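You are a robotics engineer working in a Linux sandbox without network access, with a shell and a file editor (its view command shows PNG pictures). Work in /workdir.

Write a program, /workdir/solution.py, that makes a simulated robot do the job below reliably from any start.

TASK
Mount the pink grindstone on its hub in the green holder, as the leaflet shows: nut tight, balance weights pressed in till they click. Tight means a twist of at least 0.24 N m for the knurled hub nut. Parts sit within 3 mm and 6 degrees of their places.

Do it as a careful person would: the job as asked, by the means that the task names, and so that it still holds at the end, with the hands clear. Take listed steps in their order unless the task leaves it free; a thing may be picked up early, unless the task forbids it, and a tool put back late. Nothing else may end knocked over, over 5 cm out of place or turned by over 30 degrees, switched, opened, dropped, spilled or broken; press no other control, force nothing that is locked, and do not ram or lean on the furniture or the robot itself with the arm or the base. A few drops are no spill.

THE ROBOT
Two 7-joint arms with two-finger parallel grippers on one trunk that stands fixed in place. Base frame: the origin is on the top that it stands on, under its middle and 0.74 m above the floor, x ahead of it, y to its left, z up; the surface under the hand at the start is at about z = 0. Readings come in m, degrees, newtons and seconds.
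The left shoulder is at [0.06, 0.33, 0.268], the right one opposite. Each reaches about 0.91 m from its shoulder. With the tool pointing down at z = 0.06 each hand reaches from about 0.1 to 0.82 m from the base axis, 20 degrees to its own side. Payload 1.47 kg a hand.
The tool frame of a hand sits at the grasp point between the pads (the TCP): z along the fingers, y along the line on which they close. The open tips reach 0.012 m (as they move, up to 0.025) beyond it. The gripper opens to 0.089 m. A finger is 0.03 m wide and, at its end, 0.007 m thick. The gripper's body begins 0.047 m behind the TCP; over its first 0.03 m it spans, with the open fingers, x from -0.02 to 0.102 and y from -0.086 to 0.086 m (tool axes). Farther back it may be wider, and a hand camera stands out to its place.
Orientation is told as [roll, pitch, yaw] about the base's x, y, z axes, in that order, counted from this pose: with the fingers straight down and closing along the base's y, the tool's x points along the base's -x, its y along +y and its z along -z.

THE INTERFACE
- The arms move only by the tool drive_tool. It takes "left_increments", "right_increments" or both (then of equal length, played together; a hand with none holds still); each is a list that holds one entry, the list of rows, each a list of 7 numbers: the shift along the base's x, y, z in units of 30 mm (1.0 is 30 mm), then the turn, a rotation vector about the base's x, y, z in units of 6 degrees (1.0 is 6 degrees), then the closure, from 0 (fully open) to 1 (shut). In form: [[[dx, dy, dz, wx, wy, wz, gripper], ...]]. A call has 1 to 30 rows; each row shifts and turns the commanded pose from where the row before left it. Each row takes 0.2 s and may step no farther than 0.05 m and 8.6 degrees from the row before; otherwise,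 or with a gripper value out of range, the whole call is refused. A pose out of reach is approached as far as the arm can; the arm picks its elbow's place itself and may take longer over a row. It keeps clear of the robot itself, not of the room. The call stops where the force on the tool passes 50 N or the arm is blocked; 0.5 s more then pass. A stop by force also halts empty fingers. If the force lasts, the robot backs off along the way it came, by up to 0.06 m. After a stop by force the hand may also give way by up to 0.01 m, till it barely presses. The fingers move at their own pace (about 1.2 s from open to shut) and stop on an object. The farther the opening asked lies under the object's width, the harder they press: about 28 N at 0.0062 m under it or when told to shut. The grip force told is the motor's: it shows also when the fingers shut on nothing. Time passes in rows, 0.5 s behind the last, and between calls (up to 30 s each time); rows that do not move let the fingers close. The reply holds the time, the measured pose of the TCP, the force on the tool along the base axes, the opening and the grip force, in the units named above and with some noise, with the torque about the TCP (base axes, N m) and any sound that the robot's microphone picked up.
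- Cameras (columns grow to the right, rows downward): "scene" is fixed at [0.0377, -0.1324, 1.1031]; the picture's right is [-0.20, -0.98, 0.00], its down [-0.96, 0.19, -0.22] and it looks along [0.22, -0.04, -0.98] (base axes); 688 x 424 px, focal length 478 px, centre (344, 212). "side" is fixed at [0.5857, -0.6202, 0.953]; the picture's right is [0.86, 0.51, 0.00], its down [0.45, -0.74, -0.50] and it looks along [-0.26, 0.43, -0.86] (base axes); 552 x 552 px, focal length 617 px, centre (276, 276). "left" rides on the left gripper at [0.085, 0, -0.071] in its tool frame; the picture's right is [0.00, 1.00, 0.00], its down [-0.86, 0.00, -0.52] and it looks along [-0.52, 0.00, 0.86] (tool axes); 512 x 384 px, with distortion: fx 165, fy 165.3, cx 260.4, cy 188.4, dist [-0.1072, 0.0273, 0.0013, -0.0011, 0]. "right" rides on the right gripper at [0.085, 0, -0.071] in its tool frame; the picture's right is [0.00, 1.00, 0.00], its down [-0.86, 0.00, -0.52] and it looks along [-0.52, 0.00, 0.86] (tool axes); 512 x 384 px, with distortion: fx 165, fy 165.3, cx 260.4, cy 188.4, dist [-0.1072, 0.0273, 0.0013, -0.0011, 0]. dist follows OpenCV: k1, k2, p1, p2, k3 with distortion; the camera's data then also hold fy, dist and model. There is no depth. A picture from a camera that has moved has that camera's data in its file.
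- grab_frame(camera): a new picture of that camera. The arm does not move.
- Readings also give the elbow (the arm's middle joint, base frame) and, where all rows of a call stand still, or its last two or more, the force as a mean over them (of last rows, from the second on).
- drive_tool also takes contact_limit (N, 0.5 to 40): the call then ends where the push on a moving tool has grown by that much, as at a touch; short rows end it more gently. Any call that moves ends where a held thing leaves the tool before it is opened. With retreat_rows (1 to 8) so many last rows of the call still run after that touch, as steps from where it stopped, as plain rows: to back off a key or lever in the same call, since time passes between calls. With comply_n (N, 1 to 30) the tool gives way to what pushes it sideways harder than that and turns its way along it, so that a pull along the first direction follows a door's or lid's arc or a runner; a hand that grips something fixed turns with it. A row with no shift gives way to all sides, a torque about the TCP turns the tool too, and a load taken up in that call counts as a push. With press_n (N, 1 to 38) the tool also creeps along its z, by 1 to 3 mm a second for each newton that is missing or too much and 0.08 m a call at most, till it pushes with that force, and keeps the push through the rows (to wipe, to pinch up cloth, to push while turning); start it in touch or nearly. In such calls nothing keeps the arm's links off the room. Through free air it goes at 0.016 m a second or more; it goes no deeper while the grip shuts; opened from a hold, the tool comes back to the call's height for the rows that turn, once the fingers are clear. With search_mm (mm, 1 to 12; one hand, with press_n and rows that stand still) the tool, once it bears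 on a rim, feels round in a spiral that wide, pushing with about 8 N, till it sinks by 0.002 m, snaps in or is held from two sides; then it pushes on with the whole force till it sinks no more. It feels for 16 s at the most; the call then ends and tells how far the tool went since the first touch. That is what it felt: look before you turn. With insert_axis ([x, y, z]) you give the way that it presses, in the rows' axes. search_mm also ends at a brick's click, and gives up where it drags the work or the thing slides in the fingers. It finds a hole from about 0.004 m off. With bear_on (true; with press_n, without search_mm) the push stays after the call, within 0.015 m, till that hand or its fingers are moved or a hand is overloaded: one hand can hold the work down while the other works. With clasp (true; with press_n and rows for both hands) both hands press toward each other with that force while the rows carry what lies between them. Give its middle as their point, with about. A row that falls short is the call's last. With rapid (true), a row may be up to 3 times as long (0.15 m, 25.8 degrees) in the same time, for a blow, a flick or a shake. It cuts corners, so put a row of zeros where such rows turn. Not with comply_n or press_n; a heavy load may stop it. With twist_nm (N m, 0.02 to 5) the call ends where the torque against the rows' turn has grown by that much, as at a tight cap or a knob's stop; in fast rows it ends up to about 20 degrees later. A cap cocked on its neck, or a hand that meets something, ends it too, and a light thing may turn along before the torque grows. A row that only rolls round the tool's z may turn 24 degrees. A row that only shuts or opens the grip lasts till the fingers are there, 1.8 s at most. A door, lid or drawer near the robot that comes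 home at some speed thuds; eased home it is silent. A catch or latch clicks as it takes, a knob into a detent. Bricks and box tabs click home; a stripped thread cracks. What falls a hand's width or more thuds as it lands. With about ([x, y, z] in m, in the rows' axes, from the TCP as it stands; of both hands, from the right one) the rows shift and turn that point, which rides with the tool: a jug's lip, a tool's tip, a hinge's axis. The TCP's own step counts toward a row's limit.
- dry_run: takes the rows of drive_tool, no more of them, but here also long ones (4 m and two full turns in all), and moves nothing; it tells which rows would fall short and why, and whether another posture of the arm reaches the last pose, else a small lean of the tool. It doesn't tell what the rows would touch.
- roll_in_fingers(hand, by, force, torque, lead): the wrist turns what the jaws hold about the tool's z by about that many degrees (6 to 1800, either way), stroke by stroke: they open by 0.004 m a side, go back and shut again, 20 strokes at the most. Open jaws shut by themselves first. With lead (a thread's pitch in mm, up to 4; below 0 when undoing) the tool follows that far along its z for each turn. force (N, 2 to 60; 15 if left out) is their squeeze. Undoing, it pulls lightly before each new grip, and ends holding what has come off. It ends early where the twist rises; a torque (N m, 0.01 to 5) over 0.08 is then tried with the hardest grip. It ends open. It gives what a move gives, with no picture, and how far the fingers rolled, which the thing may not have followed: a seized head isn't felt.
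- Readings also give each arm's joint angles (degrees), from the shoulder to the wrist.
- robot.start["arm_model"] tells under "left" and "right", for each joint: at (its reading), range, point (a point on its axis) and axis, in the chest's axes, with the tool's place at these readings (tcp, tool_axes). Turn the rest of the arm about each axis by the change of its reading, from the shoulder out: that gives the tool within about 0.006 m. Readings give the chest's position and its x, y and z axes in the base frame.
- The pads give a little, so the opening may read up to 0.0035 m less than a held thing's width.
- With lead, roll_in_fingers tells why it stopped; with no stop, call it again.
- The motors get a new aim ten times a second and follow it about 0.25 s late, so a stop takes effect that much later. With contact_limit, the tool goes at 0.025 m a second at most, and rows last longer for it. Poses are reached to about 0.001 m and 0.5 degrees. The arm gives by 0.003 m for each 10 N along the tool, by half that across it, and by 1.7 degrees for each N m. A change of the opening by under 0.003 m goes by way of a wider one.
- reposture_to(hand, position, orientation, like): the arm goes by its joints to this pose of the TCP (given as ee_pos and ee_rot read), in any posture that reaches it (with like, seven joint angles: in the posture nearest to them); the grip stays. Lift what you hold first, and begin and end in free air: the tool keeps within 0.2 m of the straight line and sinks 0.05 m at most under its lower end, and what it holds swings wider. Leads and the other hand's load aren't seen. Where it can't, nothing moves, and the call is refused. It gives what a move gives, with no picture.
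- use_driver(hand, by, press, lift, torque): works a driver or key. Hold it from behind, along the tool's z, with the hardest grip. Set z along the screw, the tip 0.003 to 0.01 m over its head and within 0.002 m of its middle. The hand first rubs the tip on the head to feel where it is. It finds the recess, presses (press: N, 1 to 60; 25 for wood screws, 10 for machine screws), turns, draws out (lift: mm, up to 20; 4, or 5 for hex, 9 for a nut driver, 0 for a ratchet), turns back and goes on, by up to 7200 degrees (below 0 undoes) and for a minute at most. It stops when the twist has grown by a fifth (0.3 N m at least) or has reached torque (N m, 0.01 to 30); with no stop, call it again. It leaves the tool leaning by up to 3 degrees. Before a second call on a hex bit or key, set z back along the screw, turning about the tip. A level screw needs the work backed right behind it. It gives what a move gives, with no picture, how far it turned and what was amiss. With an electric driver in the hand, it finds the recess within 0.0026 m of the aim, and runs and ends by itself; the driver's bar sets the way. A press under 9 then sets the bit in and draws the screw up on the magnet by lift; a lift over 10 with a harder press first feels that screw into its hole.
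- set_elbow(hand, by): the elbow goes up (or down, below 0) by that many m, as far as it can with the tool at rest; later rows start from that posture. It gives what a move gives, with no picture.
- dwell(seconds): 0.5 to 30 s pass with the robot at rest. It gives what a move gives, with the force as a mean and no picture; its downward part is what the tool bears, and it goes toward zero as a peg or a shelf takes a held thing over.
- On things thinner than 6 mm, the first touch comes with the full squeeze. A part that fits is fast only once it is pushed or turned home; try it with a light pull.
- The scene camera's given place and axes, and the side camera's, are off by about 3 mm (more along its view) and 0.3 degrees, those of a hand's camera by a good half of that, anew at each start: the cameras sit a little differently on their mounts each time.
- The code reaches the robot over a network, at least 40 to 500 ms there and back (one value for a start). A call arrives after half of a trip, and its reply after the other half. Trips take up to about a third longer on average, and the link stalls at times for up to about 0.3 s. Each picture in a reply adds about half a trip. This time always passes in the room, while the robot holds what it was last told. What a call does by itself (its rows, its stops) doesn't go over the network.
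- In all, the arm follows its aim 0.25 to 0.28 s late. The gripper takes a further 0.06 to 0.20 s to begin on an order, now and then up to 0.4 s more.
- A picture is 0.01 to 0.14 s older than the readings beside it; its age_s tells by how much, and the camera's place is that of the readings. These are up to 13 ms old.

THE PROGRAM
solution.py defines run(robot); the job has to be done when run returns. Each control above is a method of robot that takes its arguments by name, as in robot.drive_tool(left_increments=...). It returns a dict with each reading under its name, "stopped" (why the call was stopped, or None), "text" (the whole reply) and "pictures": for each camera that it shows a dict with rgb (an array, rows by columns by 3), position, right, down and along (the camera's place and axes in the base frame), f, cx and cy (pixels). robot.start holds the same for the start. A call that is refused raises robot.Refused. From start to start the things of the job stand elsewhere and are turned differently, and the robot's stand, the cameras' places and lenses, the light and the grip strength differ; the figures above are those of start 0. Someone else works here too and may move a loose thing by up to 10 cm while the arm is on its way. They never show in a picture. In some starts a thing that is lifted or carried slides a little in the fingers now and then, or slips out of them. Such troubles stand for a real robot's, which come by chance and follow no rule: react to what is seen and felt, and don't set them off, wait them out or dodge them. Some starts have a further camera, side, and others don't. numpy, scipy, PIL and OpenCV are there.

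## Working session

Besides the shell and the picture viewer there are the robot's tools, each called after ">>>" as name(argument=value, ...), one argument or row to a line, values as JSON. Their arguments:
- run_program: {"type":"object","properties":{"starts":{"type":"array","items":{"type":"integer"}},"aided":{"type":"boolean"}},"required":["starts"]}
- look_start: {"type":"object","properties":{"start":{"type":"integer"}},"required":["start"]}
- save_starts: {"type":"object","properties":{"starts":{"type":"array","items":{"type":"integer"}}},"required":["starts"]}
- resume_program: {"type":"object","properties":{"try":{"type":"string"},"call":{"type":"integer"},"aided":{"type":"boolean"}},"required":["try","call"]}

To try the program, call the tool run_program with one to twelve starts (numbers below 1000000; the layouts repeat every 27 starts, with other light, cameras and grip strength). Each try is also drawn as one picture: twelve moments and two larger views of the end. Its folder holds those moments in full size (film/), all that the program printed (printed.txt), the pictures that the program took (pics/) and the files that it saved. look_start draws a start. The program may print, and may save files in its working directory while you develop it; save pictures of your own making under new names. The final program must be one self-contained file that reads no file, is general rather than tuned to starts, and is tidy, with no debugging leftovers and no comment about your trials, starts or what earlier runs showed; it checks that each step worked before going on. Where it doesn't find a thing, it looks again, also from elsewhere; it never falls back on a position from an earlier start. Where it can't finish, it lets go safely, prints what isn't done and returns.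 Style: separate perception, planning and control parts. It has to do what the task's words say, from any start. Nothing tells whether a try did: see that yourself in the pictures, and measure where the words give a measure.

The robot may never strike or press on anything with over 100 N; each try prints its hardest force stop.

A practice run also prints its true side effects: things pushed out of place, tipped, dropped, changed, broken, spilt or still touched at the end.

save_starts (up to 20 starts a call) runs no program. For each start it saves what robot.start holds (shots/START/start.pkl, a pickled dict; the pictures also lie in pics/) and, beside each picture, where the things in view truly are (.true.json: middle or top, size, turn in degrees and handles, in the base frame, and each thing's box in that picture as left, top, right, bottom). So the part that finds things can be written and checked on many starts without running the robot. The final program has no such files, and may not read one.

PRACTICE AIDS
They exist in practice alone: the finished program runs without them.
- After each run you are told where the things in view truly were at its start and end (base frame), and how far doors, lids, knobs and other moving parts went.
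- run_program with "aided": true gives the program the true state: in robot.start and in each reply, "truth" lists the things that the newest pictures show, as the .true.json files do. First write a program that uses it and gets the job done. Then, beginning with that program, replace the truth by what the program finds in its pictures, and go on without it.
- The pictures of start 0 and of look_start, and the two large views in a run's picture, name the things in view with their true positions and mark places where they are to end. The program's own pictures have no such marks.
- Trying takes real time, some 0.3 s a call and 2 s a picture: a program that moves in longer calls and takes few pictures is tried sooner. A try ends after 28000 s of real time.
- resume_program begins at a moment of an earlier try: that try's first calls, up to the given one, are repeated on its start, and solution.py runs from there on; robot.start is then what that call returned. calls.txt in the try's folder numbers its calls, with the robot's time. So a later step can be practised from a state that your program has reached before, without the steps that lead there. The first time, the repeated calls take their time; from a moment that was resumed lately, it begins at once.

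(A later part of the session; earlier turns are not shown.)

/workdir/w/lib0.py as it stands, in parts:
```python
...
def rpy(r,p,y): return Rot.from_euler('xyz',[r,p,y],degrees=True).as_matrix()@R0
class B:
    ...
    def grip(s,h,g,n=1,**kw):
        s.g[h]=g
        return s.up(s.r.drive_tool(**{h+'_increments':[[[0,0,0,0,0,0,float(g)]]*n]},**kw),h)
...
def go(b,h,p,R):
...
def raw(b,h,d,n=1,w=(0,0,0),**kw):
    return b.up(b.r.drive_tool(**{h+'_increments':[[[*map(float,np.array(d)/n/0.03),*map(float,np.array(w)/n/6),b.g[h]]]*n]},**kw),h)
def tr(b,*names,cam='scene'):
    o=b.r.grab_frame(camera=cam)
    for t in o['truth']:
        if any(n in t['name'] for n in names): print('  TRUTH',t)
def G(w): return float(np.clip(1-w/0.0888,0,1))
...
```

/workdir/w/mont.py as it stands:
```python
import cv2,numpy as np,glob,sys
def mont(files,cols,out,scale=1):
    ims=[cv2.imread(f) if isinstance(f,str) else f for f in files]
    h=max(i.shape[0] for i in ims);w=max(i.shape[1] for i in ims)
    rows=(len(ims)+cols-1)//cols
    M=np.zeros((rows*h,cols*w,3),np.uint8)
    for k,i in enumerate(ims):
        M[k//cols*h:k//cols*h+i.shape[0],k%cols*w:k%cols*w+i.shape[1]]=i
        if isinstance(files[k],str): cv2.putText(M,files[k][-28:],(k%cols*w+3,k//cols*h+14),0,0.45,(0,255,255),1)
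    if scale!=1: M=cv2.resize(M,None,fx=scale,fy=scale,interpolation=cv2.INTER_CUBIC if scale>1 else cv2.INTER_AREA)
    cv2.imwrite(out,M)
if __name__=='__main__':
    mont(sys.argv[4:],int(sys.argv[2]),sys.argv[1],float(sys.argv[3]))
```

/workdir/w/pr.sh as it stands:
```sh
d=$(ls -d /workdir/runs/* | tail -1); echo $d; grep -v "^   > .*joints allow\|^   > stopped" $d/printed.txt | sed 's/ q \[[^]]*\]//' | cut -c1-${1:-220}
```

```bash
cd /workdir; w/pr.sh 250 | sed "s/'size': [^]]*\], //" | grep -v "0.316, -0.178"
```

```text
/workdir/runs/009_start10
1797947940.676503
right t 391.3 [0.33, -0.075, 0.1151] [-0.2, 0.4, -129.3] F [0.0, -0.3, 0.4] M [0.02, 0.02, -0.01] w 0.0294 28.1  
right t 393.7 [0.33, -0.0751, 0.1151] [-0.3, 0.4, -129.3] F [0.7, -1.1, 0.7] M [0.05, -0.01, 0.05] w 0.0294 28.6  
right t 394.9 [0.33, -0.0751, 0.1151] [-0.4, 0.5, -129.3] F [-0.5, 0.0, -0.1] M [0.06, 0.0, 0.22] w 0.0294 28.2  
right t 397.3 [0.33, -0.0751, 0.1151] [-0.4, 0.5, -129.5] F [0.3, 0.2, 0.8] M [0.0, 0.0, 0.16] w 0.0294 28.0  
  TRUTH {'name': 'wheel hub', 'centre': [0.33, -0.075, 0.066], 'yaw': -92.0, 'tilt': 0, 'foot_top_z': [0.032, 0.101]}
  TRUTH {'name': 'knurled hub nut', 'centre': [0.33, -0.075, 0.095], 'yaw': 9.0, 'tilt': 0, 'foot_top_z': [0.086, 0.105]}
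right t 398.9 [0.33, -0.0751, 0.1151] [-0.4, 0.5, -129.6] F [0.3, -0.6, 0.0] M [0.02, 0.0, 0.31] w 0.0294 27.6  
right t 401.3 [0.33, -0.0751, 0.1151] [-0.4, 0.5, -129.7] F [-0.2, 0.7, 0.0] M [0.02, -0.02, 0.19] w 0.0294 28.4  
  TRUTH {'name': 'wheel hub', 'centre': [0.33, -0.075, 0.066], 'yaw': -92.0, 'tilt': 0, 'foot_top_z': [0.032, 0.101]}
  TRUTH {'name': 'knurled hub nut', 'centre': [0.33, -0.075, 0.095], 'yaw': 9.0, 'tilt': 0, 'foot_top_z': [0.086, 0.105]}
right t 402.9 [0.3301, -0.075, 0.1151] [-0.3, 0.5, -130.1] F [0.6, 0.7, -0.3] M [-0.01, -0.04, 0.38] w 0.0294 28.0  
right t 405.3 [0.3301, -0.075, 0.1151] [-0.4, 0.5, -130.4] F [0.3, 0.1, -1.0] M [0.04, 0.01, 0.22] w 0.0294 28.0  
  TRUTH {'name': 'wheel hub', 'centre': [0.33, -0.075, 0.066], 'yaw': -92.0, 'tilt': 0, 'foot_top_z': [0.032, 0.101]}
  TRUTH {'name': 'knurled hub nut', 'centre': [0.33, -0.075, 0.095], 'yaw': 8.0, 'tilt': 0, 'foot_top_z': [0.086, 0.105]}
right t 406.9 [0.3301, -0.075, 0.1151] [-0.4, 0.5, -130.5] F [0.8, 0.2, 0.3] M [0.05, -0.02, 0.25] w 0.0294 27.7  
right t 409.2 [0.3301, -0.0751, 0.1151] [-0.4, 0.5, -130.6] F [-0.7, -0.7, -0.3] M [0.0, -0.01, 0.17] w 0.0294 27.8  
  TRUTH {'name': 'wheel hub', 'centre': [0.33, -0.075, 0.066], 'yaw': -92.0, 'tilt': 0, 'foot_top_z': [0.032, 0.101]}
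  TRUTH {'name': 'knurled hub nut', 'centre': [0.33, -0.075, 0.095], 'yaw': 8.0, 'tilt': 0, 'foot_top_z': [0.086, 0.105]}
right t 411.0 [0.3301, -0.0751, 0.1151] [-0.4, 0.5, -131.2] F [0.5, 0.6, 0.0] M [0.02, 0.04, -0.04] w 0.0451 0.2  
right t 412.4 [0.3298, -0.0751, 0.1548] [-0.4, 0.6, -131.2] F [-0.1, 0.9, 0.8] M [-0.03, -0.04, 0.0] w 0.0451 0.0  
right t 413.8 [0.3299, -0.075, 0.1546] [-0.4, 0.6, -131.2] F [-0.3, -0.5, 0.3] M [-0.02, 0.0, -0.02] w 0.0294 0.1  
go right [ 0.275 -0.075  0.134] [ 56. -25.   1. 162. -29.  36.  79.] 0
right t 416.5 [0.2751, -0.0746, 0.1341] [0.1, 20.0, -180.0] F [0.3, 0.3, 0.5] M [0.0, 0.01, -0.03] w 0.0294 0.1  
right t 418.0 [0.2741, -0.0749, 0.1131] [0.2, 20.0, -179.9] F [-0.6, 0.4, 0.3] M [-0.01, 0.0, 0.03] w 0.0294 0.1  
go right [ 0.33  -0.131  0.134] [ 30. -24.  -1. 160.  29.  37. -83.] 0
right t 422.6 [0.3305, -0.1305, 0.1343] [0.0, 20.0, -90.2] F [-0.4, 0.3, 0.0] M [0.03, -0.02, 0.02] w 0.0294 0.1  
right t 424.0 [0.3301, -0.1309, 0.1141] [-0.1, 20.0, -90.3] F [-0.5, -1.0, 0.1] M [0.01, 0.0, 0.0] w 0.0294 0.1  
right t 425.9 [0.3307, -0.131, 0.1537] [0.1, 20.0, -90.2] F [0.4, -0.2, -0.5] M [-0.01, 0.0, 0.02] w 0.0294 0.2  
go right [ 0.186 -0.129  0.144] [ 58. -44.  -0. 168.  -0.  57.   8.] 0
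right t 428.6 [0.1858, -0.129, 0.1444] [0.1, 0.0, -130.0] F [-0.3, 0.5, -0.3] M [-0.05, 0.0, 0.02] w 0.0294 0.2  
right t 429.9 [0.1862, -0.1294, 0.0634] [0.1, -0.2, -129.9] F [-0.2, 0.4, 0.5] M [-0.01, 0.02, -0.03] w 0.0294 0.0  
right t 432.4 [0.1851, -0.1291, 0.034] [-0.3, 0.1, -130.0] F [0.6, 0.2, 0.4] M [0.03, -0.01, 0.03] w 0.0294 0.0  
right t 433.8 [0.1849, -0.129, 0.034] [-0.3, 0.1, -129.9] F [0.3, -0.1, 0.2] M [-0.01, -0.01, 0.01] w 0.0156 0.0  
right t 435.3 [0.1849, -0.129, 0.0339] [-0.3, 0.1, -129.9] F [-0.7, -0.5, 0.5] M [-0.03, -0.01, -0.03] w 0.0118 27.3  
right t 436.9 [0.1854, -0.1283, 0.1537] [-0.3, 0.1, -129.9] F [0.7, 0.2, -0.1] M [0.0, 0.03, 0.02] w 0.0118 28.0  
  TRUTH {'name': 'brass balance weight', 'centre': [0.21, -0.262, 0.012], 'yaw': 159.0, 'tilt': 0, 'foot_top_z': [0.0, 0.023]}
  TRUTH {'name': 'brass balance weight', 'centre': [0.179, -0.136, 0.131], 'yaw': -69.0, 'tilt': 0, 'foot_top_z': [0.12, 0.143]}
go right [ 0.348 -0.048  0.15 ] [ 44.  -6.  -0. 138.  -0.  49. -12.] 0
right t 439.7 [0.3484, -0.0481, 0.1498] [0.0, -0.1, -124.3] F [0.1, 0.3, 0.0] M [-0.01, 0.03, 0.03] w 0.0118 27.8  
right t 442.5 [0.3485, -0.0482, 0.1232] [0.0, -0.1, -124.0] F [-0.9, 0.3, 0.4] M [0.02, -0.04, 0.01] w 0.0118 27.6  
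  TRUTH {'name': 'brass balance weight', 'centre': [0.21, -0.262, 0.012], 'yaw': 159.0, 'tilt': 0, 'foot_top_z': [0.0, 0.023]}
  TRUTH {'name': 'brass balance weight', 'centre': [0.343, -0.057, 0.101], 'yaw': -63.0, 'tilt': 0, 'foot_top_z': [0.09, 0.113]}
right t 446.9 [0.3485, -0.0486, 0.1127] [0.0, -0.1, -124.0] F [-0.2, -1.8, 0.6] M [0.0, 0.01, 0.01] w 0.0118 27.7 STOP stopped in row 12 (right hand): the force on the tool changed by as much as was asked; the commanded pose now lies on the row's lin
   > heard: snap
  TRUTH {'name': 'brass balance weight', 'centre': [0.21, -0.262, 0.012], 'yaw': 159.0, 'tilt': 0, 'foot_top_z': [0.0, 0.023]}
  TRUTH {'name': 'brass balance weight', 'centre': [0.343, -0.057, 0.091], 'yaw': -63.0, 'tilt': 0, 'foot_top_z': [0.079, 0.102]}
right t 449.3 [0.3484, -0.0487, 0.1127] [0.0, 0.2, -123.9] F [-0.1, -0.5, 7.4] M [-0.08, 0.11, 0.02] w 0.0118 27.8  
right t 451.3 [0.3483, -0.0487, 0.1126] [0.2, 0.5, -123.9] F [-1.0, -1.0, 13.0] M [-0.13, 0.09, 0.02] w 0.0118 27.7  
right t 453.3 [0.3486, -0.0484, 0.1112] [0.0, 0.2, -123.9] F [-1.1, -1.3, 24.2] M [-0.21, 0.17, -0.02] w 0.0118 27.7  
  TRUTH {'name': 'brass balance weight', 'centre': [0.21, -0.262, 0.012], 'yaw': 159.0, 'tilt': 0, 'foot_top_z': [0.0, 0.023]}
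  TRUTH {'name': 'brass balance weight', 'centre': [0.343, -0.057, 0.091], 'yaw': -63.0, 'tilt': 0, 'foot_top_z': [0.079, 0.102]}
right t 456.4 [0.349, -0.0479, 0.1122] [0.0, 0.1, -123.9] F [0.3, 0.8, -0.4] M [0.02, -0.01, -0.02] w 0.0193 0.2  
   > heard: pop
right t 458.0 [0.3434, -0.0542, 0.1468] [0.0, -0.5, -123.9] F [-0.3, -0.5, -0.3] M [0.02, -0.01, -0.02] w 0.0193 0.0  
  TRUTH {'name': 'brass balance weight', 'centre': [0.21, -0.262, 0.012], 'yaw': 159.0, 'tilt': 0, 'foot_top_z': [0.0, 0.023]}
  TRUTH {'name': 'brass balance weight', 'centre': [0.342, -0.057, 0.092], 'yaw': -61.0, 'tilt': 0, 'foot_top_z': [0.08, 0.103]}
right t 460.4 [0.3433, -0.0543, 0.1464] [0.0, -0.6, -123.9] F [0.0, -0.2, 1.0] M [-0.01, 0.01, -0.02] w 0.0294 0.0  
go right [ 0.209 -0.262  0.155] [ 23. -42.  -0. 163.   1.  79.   3.] 0
right t 462.4 [0.2087, -0.2629, 0.1553] [0.1, -19.8, -160.2] F [-0.3, -0.2, 1.0] M [-0.01, 0.02, -0.01] w 0.0294 0.0  
right t 463.8 [0.2078, -0.2621, 0.0756] [-0.3, -20.4, -159.9] F [0.5, 0.7, 0.0] M [0.02, 0.02, -0.02] w 0.0294 0.0  
right t 466.4 [0.2096, -0.2624, 0.0441] [0.3, -19.9, -160.1] F [0.5, 0.4, -0.2] M [-0.01, 0.01, 0.0] w 0.0294 0.0  
right t 467.6 [0.2096, -0.2624, 0.0441] [0.3, -19.9, -160.1] F [-0.3, 0.3, -0.1] M [0.0, -0.02, -0.02] w 0.0158 0.0  
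right t 469.0 [0.2096, -0.2624, 0.0441] [0.3, -19.9, -160.1] F [0.6, 0.2, 0.5] M [0.0, -0.01, -0.01] w 0.0122 27.5  
right t 470.5 [0.2091, -0.2632, 0.1643] [0.3, -19.9, -160.1] F [0.3, 0.4, -0.8] M [0.0, -0.05, -0.01] w 0.0122 28.5  
  TRUTH {'name': 'brass balance weight', 'centre': [0.21, -0.263, 0.132], 'yaw': 159.0, 'tilt': 1, 'foot_top_z': [0.12, 0.144]}
  TRUTH {'name': 'brass balance weight', 'centre': [0.342, -0.057, 0.092], 'yaw': -61.0, 'tilt': 0, 'foot_top_z': [0.08, 0.103]}
go right [ 0.307 -0.073  0.161] [ 38.  -5.   0. 133.  14.  68.  35.] 0
right t 473.3 [0.3075, -0.0731, 0.1606] [-0.2, -20.1, 176.3] F [0.1, -0.3, -0.9] M [-0.02, 0.01, 0.04] w 0.0122 28.1  
right t 476.1 [0.3066, -0.0732, 0.1352] [-0.1, -20.2, 176.3] F [1.0, -0.1, -0.8] M [-0.02, 0.0, 0.02] w 0.0122 28.1  
  TRUTH {'name': 'brass balance weight', 'centre': [0.307, -0.073, 0.103], 'yaw': 135.0, 'tilt': 1, 'foot_top_z': [0.091, 0.114]}
  TRUTH {'name': 'brass balance weight', 'centre': [0.342, -0.057, 0.092], 'yaw': -61.0, 'tilt': 0, 'foot_top_z': [0.08, 0.103]}
right t 479.5 [0.307, -0.0739, 0.1285] [-0.1, -20.2, 176.3] F [-0.8, 0.2, -0.5] M [-0.02, 0.01, -0.02] w 0.0122 27.6 STOP stopped in row 9 (right hand): the force on the tool changed by as much as was asked; the commanded pose now lies on the row's l
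  TRUTH {'name': 'brass balance weight', 'centre': [0.307, -0.074, 0.096], 'yaw': 135.0, 'tilt': 1, 'foot_top_z': [0.084, 0.108]}
  TRUTH {'name': 'brass balance weight', 'centre': [0.342, -0.057, 0.092], 'yaw': -61.0, 'tilt': 0, 'foot_top_z': [0.08, 0.103]}
right t 481.9 [0.3072, -0.0737, 0.1235] [0.0, -19.5, 176.1] F [2.7, -2.4, 7.0] M [-0.13, -0.1, -0.02] w 0.0122 27.8  
   > heard: snap
right t 483.9 [0.307, -0.0739, 0.1232] [-0.4, -19.1, 176.2] F [4.6, -1.7, 13.5] M [-0.06, -0.17, -0.01] w 0.0122 28.1  
right t 485.9 [0.3036, -0.074, 0.1146] [-0.4, -18.9, 176.1] F [4.9, -2.4, 19.3] M [-0.19, -0.17, -0.03] w 0.0122 27.7  
  TRUTH {'name': 'brass balance weight', 'centre': [0.308, -0.074, 0.091], 'yaw': 135.0, 'tilt': 0, 'foot_top_z': [0.079, 0.102]}
  TRUTH {'name': 'brass balance weight', 'centre': [0.342, -0.057, 0.092], 'yaw': -61.0, 'tilt': 0, 'foot_top_z': [0.08, 0.103]}
right t 487.9 [0.3034, -0.0736, 0.1149] [-0.4, -18.9, 176.2] F [0.0, -0.4, -0.2] M [0.02, 0.01, 0.03] w 0.0198 0.0  
   > heard: pop
right t 489.5 [0.2956, -0.0772, 0.1527] [-0.1, -19.8, 176.0] F [-0.2, -0.4, 0.2] M [-0.01, -0.01, -0.03] w 0.0198 0.1  
  TRUTH {'name': 'brass balance weight', 'centre': [0.308, -0.074, 0.09], 'yaw': 135.0, 'tilt': 0, 'foot_top_z': [0.079, 0.102]}
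  TRUTH {'name': 'brass balance weight', 'centre': [0.342, -0.057, 0.092], 'yaw': -61.0, 'tilt': 0, 'foot_top_z': [0.08, 0.103]}
right t 491.5 [0.2957, -0.0772, 0.1534] [-0.1, -19.9, 176.0] F [-0.6, 0.2, 0.3] M [0.0, 0.02, -0.04] w 0.0294 0.2  
1797948064.4567761
```

```bash
cd /workdir; python3 w/mont.py w/a.png 3 1.25 runs/009_start10/{top180,wpre0,wheld0,wover0,wdone0,wpre1,wheld1,wover1,wdone1}_right.png
cat > w/e8.py <<'E'
def run(robot):
    b=B(robot); h='right'; H=np.array([0.3303,-0.075,0]); Z=np.array([0,0,1.]); b.g[h]=G(0.045)
    raw(b,h,[0,0,0.04],3)
    b.grip(h,G(0.03))
    for k,(W,yaw,ang,side) in enumerate([((0.179,-0.137),230,56,-1),((0.21,-0.262),200,176,1)]):
        tilt=0 if k==0 else -20
        R=rpy(0,tilt,yaw); off=np.array([side*0.0105,0,0.025]); W=np.array([*W,0.009+0.003*k])
        p=W-R@off
        go(b,h,p+Z*0.11,R)
        raw(b,h,[0,0,-0.09],3);raw(b,h,[0,0,-0.02],5)
        b.grip(h,1); raw(b,h,[0,0,0.12],4)
        e=np.array([np.cos(np.radians(ang)),np.sin(np.radians(ang)),0])
        hole=H+0.022*e
        R=rpy(0,tilt,ang+180 if side<0 else ang)
        p=hole+Z*(0.086+W[2])-R@off
        go(b,h,p+Z*0.03,R); raw(b,h,[0,0,-0.026],10,contact_limit=4)
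        for i in range(14):
            o=raw(b,h,[0,0,-0.001],1)
            if o[h+'_contact_force'][2]>10: break
        tr(b,'brass',cam=h)
        b.grip(h,G(0.02));raw(b,h,[0,0,0.03],4); tr(b,'brass',cam=h)
        b.grip(h,1); R=rpy(0,0,ang+180 if side<0 else ang)
        go(b,h,hole+e*0.011+Z*0.14,R)
        raw(b,h,[0,0,-0.02],15,contact_limit=15); tr(b,'brass',cam=h)
        raw(b,h,[0,0,0],5,press_n=15)
        raw(b,h,[0,0,0],2)
        raw(b,h,[0,0,0.03],4);b.grip(h,G(0.03)); tr(b,'brass',cam=h)
E
cat w/lib0.py w/e8.py > solution.py
```

```text
(no output)
```

>>> resume_program(
  try="008_start10",
  call=132,
  aided=true,
)

```text
start 10: the program ran to its end; ended at 483 s after 70 calls; force stops 0; side effects: none; picture: runs/010_start10/film.png
truly, at the start (base frame, m): wheel hub middle [0.203, 0.226, 0.035], turned -147.0 degrees; blue card blotter middle [0.433, 0.235, 0.021], turned -104.0 degrees; pink grindstone middle [0.369, -0.309, 0.038], turned -99.0 degrees; blue card blotter middle [0.41, 0.142, 0.021], turned -104.0 degrees; outer flange middle [0.279, 0.067, 0.006], turned -123.0 degrees; knurled hub nut middle [0.13, -0.104, 0.01], turned -11.0 degrees; brass balance weight middle [0.21, -0.262, 0.012], turned 159.0 degrees; brass balance weight middle [0.32, -0.198, 0.012], turned -134.0 degrees; brass balance weight middle [0.179, -0.137, 0.012], turned -69.0 degrees; leaflet middle [0.634, -0.068, 0.133], turned -94.0 degrees; wheel rest middle [0.369, -0.309, 0.019], turned -99.0 degrees; blotter board middle [0.422, 0.189, 0.013], turned -104.0 degrees; weight block middle [0.255, -0.31, 0.007], turned -90.0 degrees
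truly, at the end (base frame, m): wheel hub middle [0.33, -0.075, 0.066], turned -92.0 degrees; blue card blotter middle [0.33, -0.075, 0.073], turned -105.0 degrees; pink grindstone middle [0.33, -0.075, 0.065], turned -103.0 degrees; outer flange middle [0.33, -0.075, 0.08], turned -94.0 degrees; knurled hub nut middle [0.33, -0.075, 0.095], turned 9.0 degrees; brass balance weight middle [0.309, -0.073, 0.091], turned 135.0 degrees; brass balance weight middle [0.316, -0.178, 0.006], turned -169.0 degrees; brass balance weight middle [0.343, -0.057, 0.091], turned -63.0 degrees; weight block middle [0.255, -0.31, 0.007], turned -90.0 degrees; wheel rest middle [0.369, -0.309, 0.019], turned -99.0 degrees; blotter board middle [0.422, 0.189, 0.013], turned -104.0 degrees; leaflet middle [0.634, -0.068, 0.133], turned -94.0 degrees
[ 47. -16.  -0. 149.  -0.  47.  51.] 0
right t 471.0 [0.2967, -0.0733, 0.1396] [0.2, -0.2, 176.0] F [-1.5, 0.5, -0.6] M [0.01, -0.03, 0.0] w 0.0 22.3 q [45.5, -15.7, 1.8, 148.8, 0.7, 47.2, 50.8]  
right t 475.0 [0.2974, -0.072, 0.1264] [0.1, -0.2, 176.0] F [-0.6, -0.5, 0.3] M [-0.02, -0.03, 0.01] w 0.0 22.9 q [45.3, -13.8, 2.1, 149.6, 0.8, 44.4, 50.7] STOP stopped in row 15 (right hand): the force on the tool changed by as much as was asked; the commanded pose now lies on the row's line, as far along as the tool got
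   > right joints allow a turn about the tool's z of: [130.0, -270.0]
   > heard: snap
   > stopped in row 15 (right hand): the force on the tool changed by as much as was asked; the commanded pose now lies on the row's line, as far along as the tool got
  TRUTH {'name': 'brass balance weight', 'centre': [0.309, -0.073, 0.091], 'size': [0.012, 0.012, 0.023], 'yaw': 135.0, 'tilt': 0, 'foot_top_z': [0.079, 0.102]}
  TRUTH {'name': 'brass balance weight', 'centre': [0.343, -0.057, 0.091], 'size': [0.012, 0.012, 0.023], 'yaw': -63.0, 'tilt': 0, 'foot_top_z': [0.079, 0.102]}
right t 477.3 [0.2974, -0.072, 0.1263] [-0.1, 0.1, 176.0] F [-6.2, -2.3, 14.0] M [-0.1, 0.0, -0.05] w 0.0 22.1 q [45.2, -14.0, 2.2, 149.9, 0.7, 43.9, 50.9]  
   > right joints allow a turn about the tool's z of: [130.0, -270.0]
right t 478.4 [0.2974, -0.072, 0.1263] [-0.1, 0.1, 176.0] F [-6.5, -2.2, 14.3] M [-0.07, 0.01, -0.07] w 0.0 21.8 q [45.2, -14.0, 2.2, 149.9, 0.7, 43.9, 50.9]  
   > right joints allow a turn about the tool's z of: [130.0, -270.0]
right t 480.0 [0.2966, -0.0731, 0.1501] [-0.1, 0.0, 176.0] F [-0.6, 0.1, -0.2] M [0.03, 0.01, -0.02] w 0.0 22.5 q [45.0, -17.1, 2.3, 148.2, 1.0, 48.9, 50.6]  
   > right joints allow a turn about the tool's z of: [130.0, -270.0]
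right t 482.0 [0.2966, -0.0731, 0.1499] [0.0, 0.0, 176.0] F [-0.2, 0.0, 0.3] M [0.02, 0.02, 0.01] w 0.0299 0.0 q [45.0, -17.1, 2.3, 148.2, 0.9, 48.9, 50.6]  
   > right joints allow a turn about the tool's z of: [130.0, -270.0]
  TRUTH {'name': 'brass balance weight', 'centre': [0.309, -0.073, 0.091], 'size': [0.012, 0.012, 0.023], 'yaw': 135.0, 'tilt': 0, 'foot_top_z': [0.079, 0.102]}
  TRUTH {'name': 'brass balance weight', 'centre': [0.316, -0.178, 0.006], 'size': [0.012, 0.012, 0.023], 'yaw': -169.0, 'tilt': 90, 'foot_top_z': [-0.002, 0.014]}
  TRUTH {'name': 'brass balance weight', 'centre': [0.343, -0.057, 0.091], 'size': [0.012, 0.012, 0.023], 'yaw': -63.0, 'tilt': 0, 'foot_top_z': [0.079, 0.102]}
```

```bash
cd /workdir; w/pr.sh 160 | sed "s/'size': [^]]*\], //" | grep -v "0.316, -0.178"
```

```text
/workdir/runs/010_start10
right t 391.1 [0.3296, -0.0747, 0.1551] [-0.2, 0.5, -129.4] F [-0.1, -0.3, -0.1] M [0.04, 0.0, -0.02] w 0.0448 0.0  
right t 392.5 [0.3297, -0.0749, 0.1553] [-0.2, 0.4, -129.3] F [0.3, -0.8, 0.0] M [-0.01, 0.02, -0.03] w 0.0297 0.0  
go right [ 0.186 -0.129  0.144] [ 58. -44.  -0. 168.  -0.  57.   8.] 0
right t 394.3 [0.1855, -0.1288, 0.1444] [0.1, 0.2, -129.9] F [-0.5, -0.4, -0.1] M [-0.03, 0.01, 0.0] w 0.0297 0.1  
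right t 395.9 [0.1855, -0.1291, 0.0545] [0.1, 0.0, -129.9] F [0.2, 0.6, 0.2] M [-0.01, 0.0, 0.0] w 0.0297 0.1  
right t 397.6 [0.1854, -0.1295, 0.0334] [0.1, 0.1, -129.9] F [0.5, 0.1, -0.6] M [0.0, -0.01, 0.0] w 0.0297 0.1  
right t 399.2 [0.1854, -0.1295, 0.0334] [0.1, 0.1, -129.9] F [-0.1, 0.8, 1.2] M [-0.01, -0.02, 0.0] w 0.0121 27.8  
right t 400.8 [0.1852, -0.1292, 0.1532] [0.1, 0.1, -129.9] F [0.9, -0.3, -0.2] M [0.0, -0.04, 0.01] w 0.0121 28.1  
go right [ 0.348 -0.048  0.15 ] [ 44.  -6.  -0. 138.  -0.  49. -12.] 0
right t 402.6 [0.3482, -0.0477, 0.1501] [0.3, 0.1, -124.1] F [0.1, -1.0, 0.2] M [0.03, 0.0, 0.01] w 0.0121 28.2  
right t 405.4 [0.3482, -0.0485, 0.1242] [0.3, 0.0, -124.1] F [-0.2, -0.7, 0.6] M [0.02, 0.0, 0.03] w 0.0121 27.5  
right t 406.4 [0.3484, -0.0483, 0.1231] [0.3, 0.0, -124.1] F [-0.4, 0.4, -0.9] M [-0.02, -0.02, 0.0] w 0.0121 28.2  
right t 407.4 [0.3487, -0.0481, 0.122] [0.3, 0.1, -124.1] F [0.2, 0.6, -0.2] M [-0.01, 0.01, 0.02] w 0.0121 28.3  
right t 408.3 [0.3486, -0.0486, 0.1208] [0.3, 0.1, -124.1] F [0.7, 0.3, 0.3] M [0.0, -0.01, -0.03] w 0.0121 27.8  
right t 409.3 [0.3485, -0.0482, 0.1199] [0.3, 0.1, -124.1] F [-0.5, -0.6, 0.1] M [0.01, 0.01, -0.01] w 0.0121 27.7  
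right t 410.3 [0.3486, -0.0483, 0.1188] [0.3, 0.1, -124.1] F [-0.3, -0.3, -0.2] M [-0.02, 0.02, -0.01] w 0.0121 28.5  
right t 411.2 [0.3486, -0.0486, 0.1177] [0.3, 0.0, -124.1] F [0.2, 0.1, -0.1] M [-0.01, 0.02, 0.0] w 0.0121 27.4  
right t 412.2 [0.3484, -0.0483, 0.1164] [0.3, 0.0, -124.1] F [-0.7, -0.5, -0.6] M [0.01, -0.01, 0.02] w 0.0121 28.0  
right t 413.2 [0.3485, -0.0483, 0.1153] [0.3, 0.0, -124.1] F [-0.2, -0.1, -0.6] M [0.01, 0.0, 0.03] w 0.0121 27.7  
right t 414.2 [0.3486, -0.0483, 0.1154] [0.3, 0.1, -124.1] F [0.2, -1.0, -1.0] M [0.0, -0.02, -0.02] w 0.0121 27.3  
right t 415.2 [0.3484, -0.0482, 0.1142] [0.3, 0.0, -124.1] F [-0.3, -0.4, -0.2] M [0.0, 0.0, 0.04] w 0.0121 27.6  
right t 416.2 [0.3486, -0.0483, 0.1136] [0.3, 0.1, -124.1] F [0.7, -0.1, 1.0] M [-0.04, 0.02, -0.02] w 0.0121 28.2  
right t 417.1 [0.3486, -0.0483, 0.1134] [0.3, 0.0, -124.1] F [-0.3, 0.5, 2.0] M [-0.07, 0.01, 0.02] w 0.0121 27.2  
right t 418.1 [0.3483, -0.0486, 0.1122] [0.2, 0.0, -124.1] F [-0.3, -1.9, 4.4] M [-0.03, 0.04, 0.05] w 0.0121 27.7  
   > heard: snap
right t 419.1 [0.3483, -0.0486, 0.1122] [0.3, -0.1, -124.1] F [-0.3, -3.1, 6.1] M [-0.07, 0.03, 0.03] w 0.0121 28.4  
  TRUTH {'name': 'brass balance weight', 'centre': [0.21, -0.262, 0.012], 'yaw': 159.0, 'tilt': 0, 'foot_top_z': [0.0, 0.023]}
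  TRUTH {'name': 'brass balance weight', 'centre': [0.343, -0.057, 0.091], 'yaw': -63.0, 'tilt': 0, 'foot_top_z': [0.079, 0.102]}
right t 421.5 [0.3483, -0.0487, 0.1121] [0.3, 0.0, -124.0] F [0.2, 0.3, 0.9] M [-0.02, -0.01, 0.03] w 0.0195 0.0  
right t 423.1 [0.3488, -0.0479, 0.14] [0.3, 0.1, -124.0] F [0.0, 0.7, 0.6] M [-0.03, 0.01, -0.02] w 0.0195 0.1  
  TRUTH {'name': 'brass balance weight', 'centre': [0.21, -0.262, 0.012], 'yaw': 159.0, 'tilt': 0, 'foot_top_z': [0.0, 0.023]}
  TRUTH {'name': 'brass balance weight', 'centre': [0.343, -0.057, 0.091], 'yaw': -63.0, 'tilt': 0, 'foot_top_z': [0.079, 0.102]}
right t 424.8 [0.3488, -0.0479, 0.1396] [0.3, 0.0, -124.1] F [-0.2, -0.2, -0.2] M [0.0, 0.01, 0.03] w 0.0002 22.8  
go right [ 0.349 -0.048  0.14 ] [ 44.  -5.  -0. 139.  -0.  47. -12.] 0
right t 425.8 [0.3488, -0.0479, 0.1396] [0.3, 0.0, -124.1] F [-0.7, -0.1, 0.0] M [0.03, 0.01, -0.02] w 0.0002 22.3  
right t 430.0 [0.349, -0.0474, 0.1265] [0.2, -0.2, -124.1] F [-0.2, -0.5, 0.4] M [-0.02, 0.0, 0.0] w 0.0002 22.3 STOP stopped in row 15 (right hand): the force 
  TRUTH {'name': 'brass balance weight', 'centre': [0.21, -0.262, 0.012], 'yaw': 159.0, 'tilt': 0, 'foot_top_z': [0.0, 0.023]}
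  TRUTH {'name': 'brass balance weight', 'centre': [0.343, -0.057, 0.091], 'yaw': -63.0, 'tilt': 0, 'foot_top_z': [0.079, 0.102]}
right t 432.3 [0.3492, -0.0473, 0.1264] [-0.1, 0.0, -124.0] F [-3.3, -2.7, 14.7] M [-0.24, 0.18, 0.0] w 0.0002 21.8  
right t 433.5 [0.3492, -0.0473, 0.1264] [-0.1, 0.0, -124.0] F [-4.5, -3.4, 14.6] M [-0.25, 0.2, -0.02] w 0.0002 22.5  
right t 435.1 [0.3486, -0.0478, 0.1499] [-0.1, 0.2, -124.1] F [0.2, 0.1, 0.1] M [-0.02, 0.01, 0.01] w 0.0002 22.8  
right t 436.7 [0.3486, -0.0478, 0.1497] [-0.1, 0.1, -124.1] F [-0.7, -0.1, 0.5] M [-0.02, 0.04, -0.01] w 0.0302 0.0  
  TRUTH {'name': 'brass balance weight', 'centre': [0.21, -0.262, 0.012], 'yaw': 159.0, 'tilt': 0, 'foot_top_z': [0.0, 0.023]}
  TRUTH {'name': 'brass balance weight', 'centre': [0.343, -0.057, 0.091], 'yaw': -63.0, 'tilt': 0, 'foot_top_z': [0.079, 0.102]}
go right [ 0.209 -0.262  0.149] [ 23. -42.  -0. 164.   1.  78.   3.] 0
right t 438.8 [0.2082, -0.2626, 0.1489] [-0.4, -19.8, -160.0] F [0.0, 0.5, -0.3] M [0.02, -0.01, 0.0] w 0.0302 0.0  
right t 440.2 [0.2094, -0.2623, 0.0584] [-0.2, -20.2, -159.9] F [-0.9, 0.9, 0.0] M [0.01, -0.05, -0.01] w 0.0302 0.1  
right t 442.2 [0.2087, -0.2625, 0.0393] [-0.2, -20.0, -159.9] F [-0.3, 0.2, -0.3] M [0.01, 0.02, -0.01] w 0.0302 0.0  
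right t 443.8 [0.2088, -0.2625, 0.0393] [-0.2, -20.0, -159.9] F [0.7, -0.6, 0.7] M [-0.02, 0.01, 0.01] w 0.0118 27.5  
right t 445.4 [0.209, -0.2623, 0.1594] [-0.2, -19.9, -159.9] F [-0.2, -0.4, -0.2] M [0.0, 0.03, 0.0] w 0.0118 28.3  
go right [ 0.307 -0.073  0.155] [ 38.  -5.   0. 134.  14.  67.  35.] 0
right t 447.2 [0.3076, -0.0725, 0.1549] [-0.1, -19.9, 176.1] F [0.6, -0.2, -0.4] M [-0.01, -0.02, -0.02] w 0.0118 28.4  
right t 450.1 [0.3071, -0.0732, 0.1291] [0.0, -19.9, 176.0] F [0.6, -0.2, 0.3] M [0.03, -0.02, 0.01] w 0.0118 28.3  
right t 451.1 [0.3069, -0.0733, 0.1278] [-0.1, -19.9, 176.0] F [-0.1, -0.6, -0.5] M [0.01, -0.01, -0.02] w 0.0118 27.7  
right t 452.0 [0.3066, -0.0732, 0.1268] [-0.1, -19.9, 176.0] F [0.0, -0.3, -0.1] M [0.0, 0.01, -0.01] w 0.0118 28.2  
right t 453.0 [0.3071, -0.0732, 0.1259] [-0.1, -19.9, 176.0] F [0.0, 0.2, -0.1] M [0.04, 0.01, -0.02] w 0.0118 27.9  
right t 454.0 [0.3071, -0.0732, 0.1246] [-0.1, -19.9, 176.0] F [-0.2, 0.7, -0.9] M [0.01, 0.0, -0.03] w 0.0118 28.0  
right t 455.0 [0.3071, -0.0732, 0.1248] [-0.1, -19.9, 176.0] F [-1.3, -0.3, 0.8] M [-0.02, -0.01, -0.01] w 0.0118 28.0  
right t 456.0 [0.3072, -0.073, 0.1234] [-0.1, -19.9, 176.0] F [-0.7, 0.6, -0.3] M [0.0, -0.04, -0.03] w 0.0118 27.9  
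right t 457.0 [0.307, -0.0732, 0.1225] [0.0, -19.9, 176.0] F [-1.4, 0.1, 0.5] M [-0.01, -0.01, -0.02] w 0.0118 28.3  
right t 457.9 [0.3068, -0.0732, 0.1216] [0.0, -19.9, 176.0] F [-0.9, -1.0, 1.3] M [-0.03, 0.0, 0.01] w 0.0118 27.8  
right t 458.9 [0.3067, -0.0731, 0.1211] [0.0, -19.9, 176.0] F [-1.5, -0.3, 1.3] M [-0.05, 0.02, -0.01] w 0.0118 27.9  
right t 459.9 [0.3068, -0.073, 0.1204] [0.0, -19.9, 176.0] F [-3.9, -0.9, 6.0] M [-0.02, 0.06, -0.01] w 0.0118 28.4  
right t 460.9 [0.3067, -0.073, 0.1199] [0.0, -19.9, 176.0] F [-3.9, -1.3, 5.8] M [-0.06, 0.01, -0.03] w 0.0118 27.6  
right t 461.8 [0.3062, -0.0729, 0.1194] [0.1, -19.9, 176.0] F [-5.1, -2.4, 9.0] M [-0.07, -0.07, -0.02] w 0.0118 27.6  
right t 462.8 [0.3062, -0.0729, 0.1192] [0.1, -19.8, 176.0] F [-5.7, -2.8, 9.4] M [-0.1, -0.03, -0.04] w 0.0118 28.3  
right t 463.8 [0.3061, -0.0729, 0.119] [0.1, -19.8, 176.0] F [-6.1, -2.6, 12.5] M [-0.13, -0.04, -0.09] w 0.0118 27.9  
  TRUTH {'name': 'brass balance weight', 'centre': [0.307, -0.073, 0.091], 'yaw': 135.0, 'tilt': 1, 'foot_top_z': [0.08, 0.103]}
  TRUTH {'name': 'brass balance weight', 'centre': [0.343, -0.057, 0.091], 'yaw': -63.0, 'tilt': 0, 'foot_top_z': [0.079, 0.102]}
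right t 466.0 [0.3061, -0.073, 0.1191] [0.0, -19.8, 176.0] F [0.0, -0.3, 0.1] M [0.01, 0.0, 0.0] w 0.0196 0.0  
right t 467.6 [0.307, -0.0734, 0.1452] [-0.1, -19.7, 176.0] F [0.2, -0.1, -1.2] M [0.02, 0.01, -0.04] w 0.0196 0.1  
  TRUTH {'name': 'brass balance weight', 'centre': [0.308, -0.073, 0.092], 'yaw': 135.0, 'tilt': 0, 'foot_top_z': [0.08, 0.103]}
  TRUTH {'name': 'brass balance weight', 'centre': [0.343, -0.057, 0.091], 'yaw': -63.0, 'tilt': 0, 'foot_top_z': [0.079, 0.102]}
right t 469.6 [0.3069, -0.0733, 0.1449] [0.0, -19.8, 176.0] F [0.1, 0.2, 0.1] M [0.0, 0.01, 0.01] w 0.0 23.0  
go right [ 0.297 -0.073  0.14 ] [ 47. -16.  -0. 149.  -0.  47.  51.] 0
right t 471.0 [0.2967, -0.0733, 0.1396] [0.2, -0.2, 176.0] F [-1.5, 0.5, -0.6] M [0.01, -0.03, 0.0] w 0.0 22.3  
right t 475.0 [0.2974, -0.072, 0.1264] [0.1, -0.2, 176.0] F [-0.6, -0.5, 0.3] M [-0.02, -0.03, 0.01] w 0.0 22.9 STOP stopped in row 15 (right hand): the force o
   > heard: snap
  TRUTH {'name': 'brass balance weight', 'centre': [0.309, -0.073, 0.091], 'yaw': 135.0, 'tilt': 0, 'foot_top_z': [0.079, 0.102]}
  TRUTH {'name': 'brass balance weight', 'centre': [0.343, -0.057, 0.091], 'yaw': -63.0, 'tilt': 0, 'foot_top_z': [0.079, 0.102]}
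right t 477.3 [0.2974, -0.072, 0.1263] [-0.1, 0.1, 176.0] F [-6.2, -2.3, 14.0] M [-0.1, 0.0, -0.05] w 0.0 22.1  
right t 478.4 [0.2974, -0.072, 0.1263] [-0.1, 0.1, 176.0] F [-6.5, -2.2, 14.3] M [-0.07, 0.01, -0.07] w 0.0 21.8  
right t 480.0 [0.2966, -0.0731, 0.1501] [-0.1, 0.0, 176.0] F [-0.6, 0.1, -0.2] M [0.03, 0.01, -0.02] w 0.0 22.5  
right t 482.0 [0.2966, -0.0731, 0.1499] [0.0, 0.0, 176.0] F [-0.2, 0.0, 0.3] M [0.02, 0.02, 0.01] w 0.0299 0.0  
  TRUTH {'name': 'brass balance weight', 'centre': [0.309, -0.073, 0.091], 'yaw': 135.0, 'tilt': 0, 'foot_top_z': [0.079, 0.102]}
  TRUTH {'name': 'brass balance weight', 'centre': [0.343, -0.057, 0.091], 'yaw': -63.0, 'tilt': 0, 'foot_top_z': [0.079, 0.102]}
```

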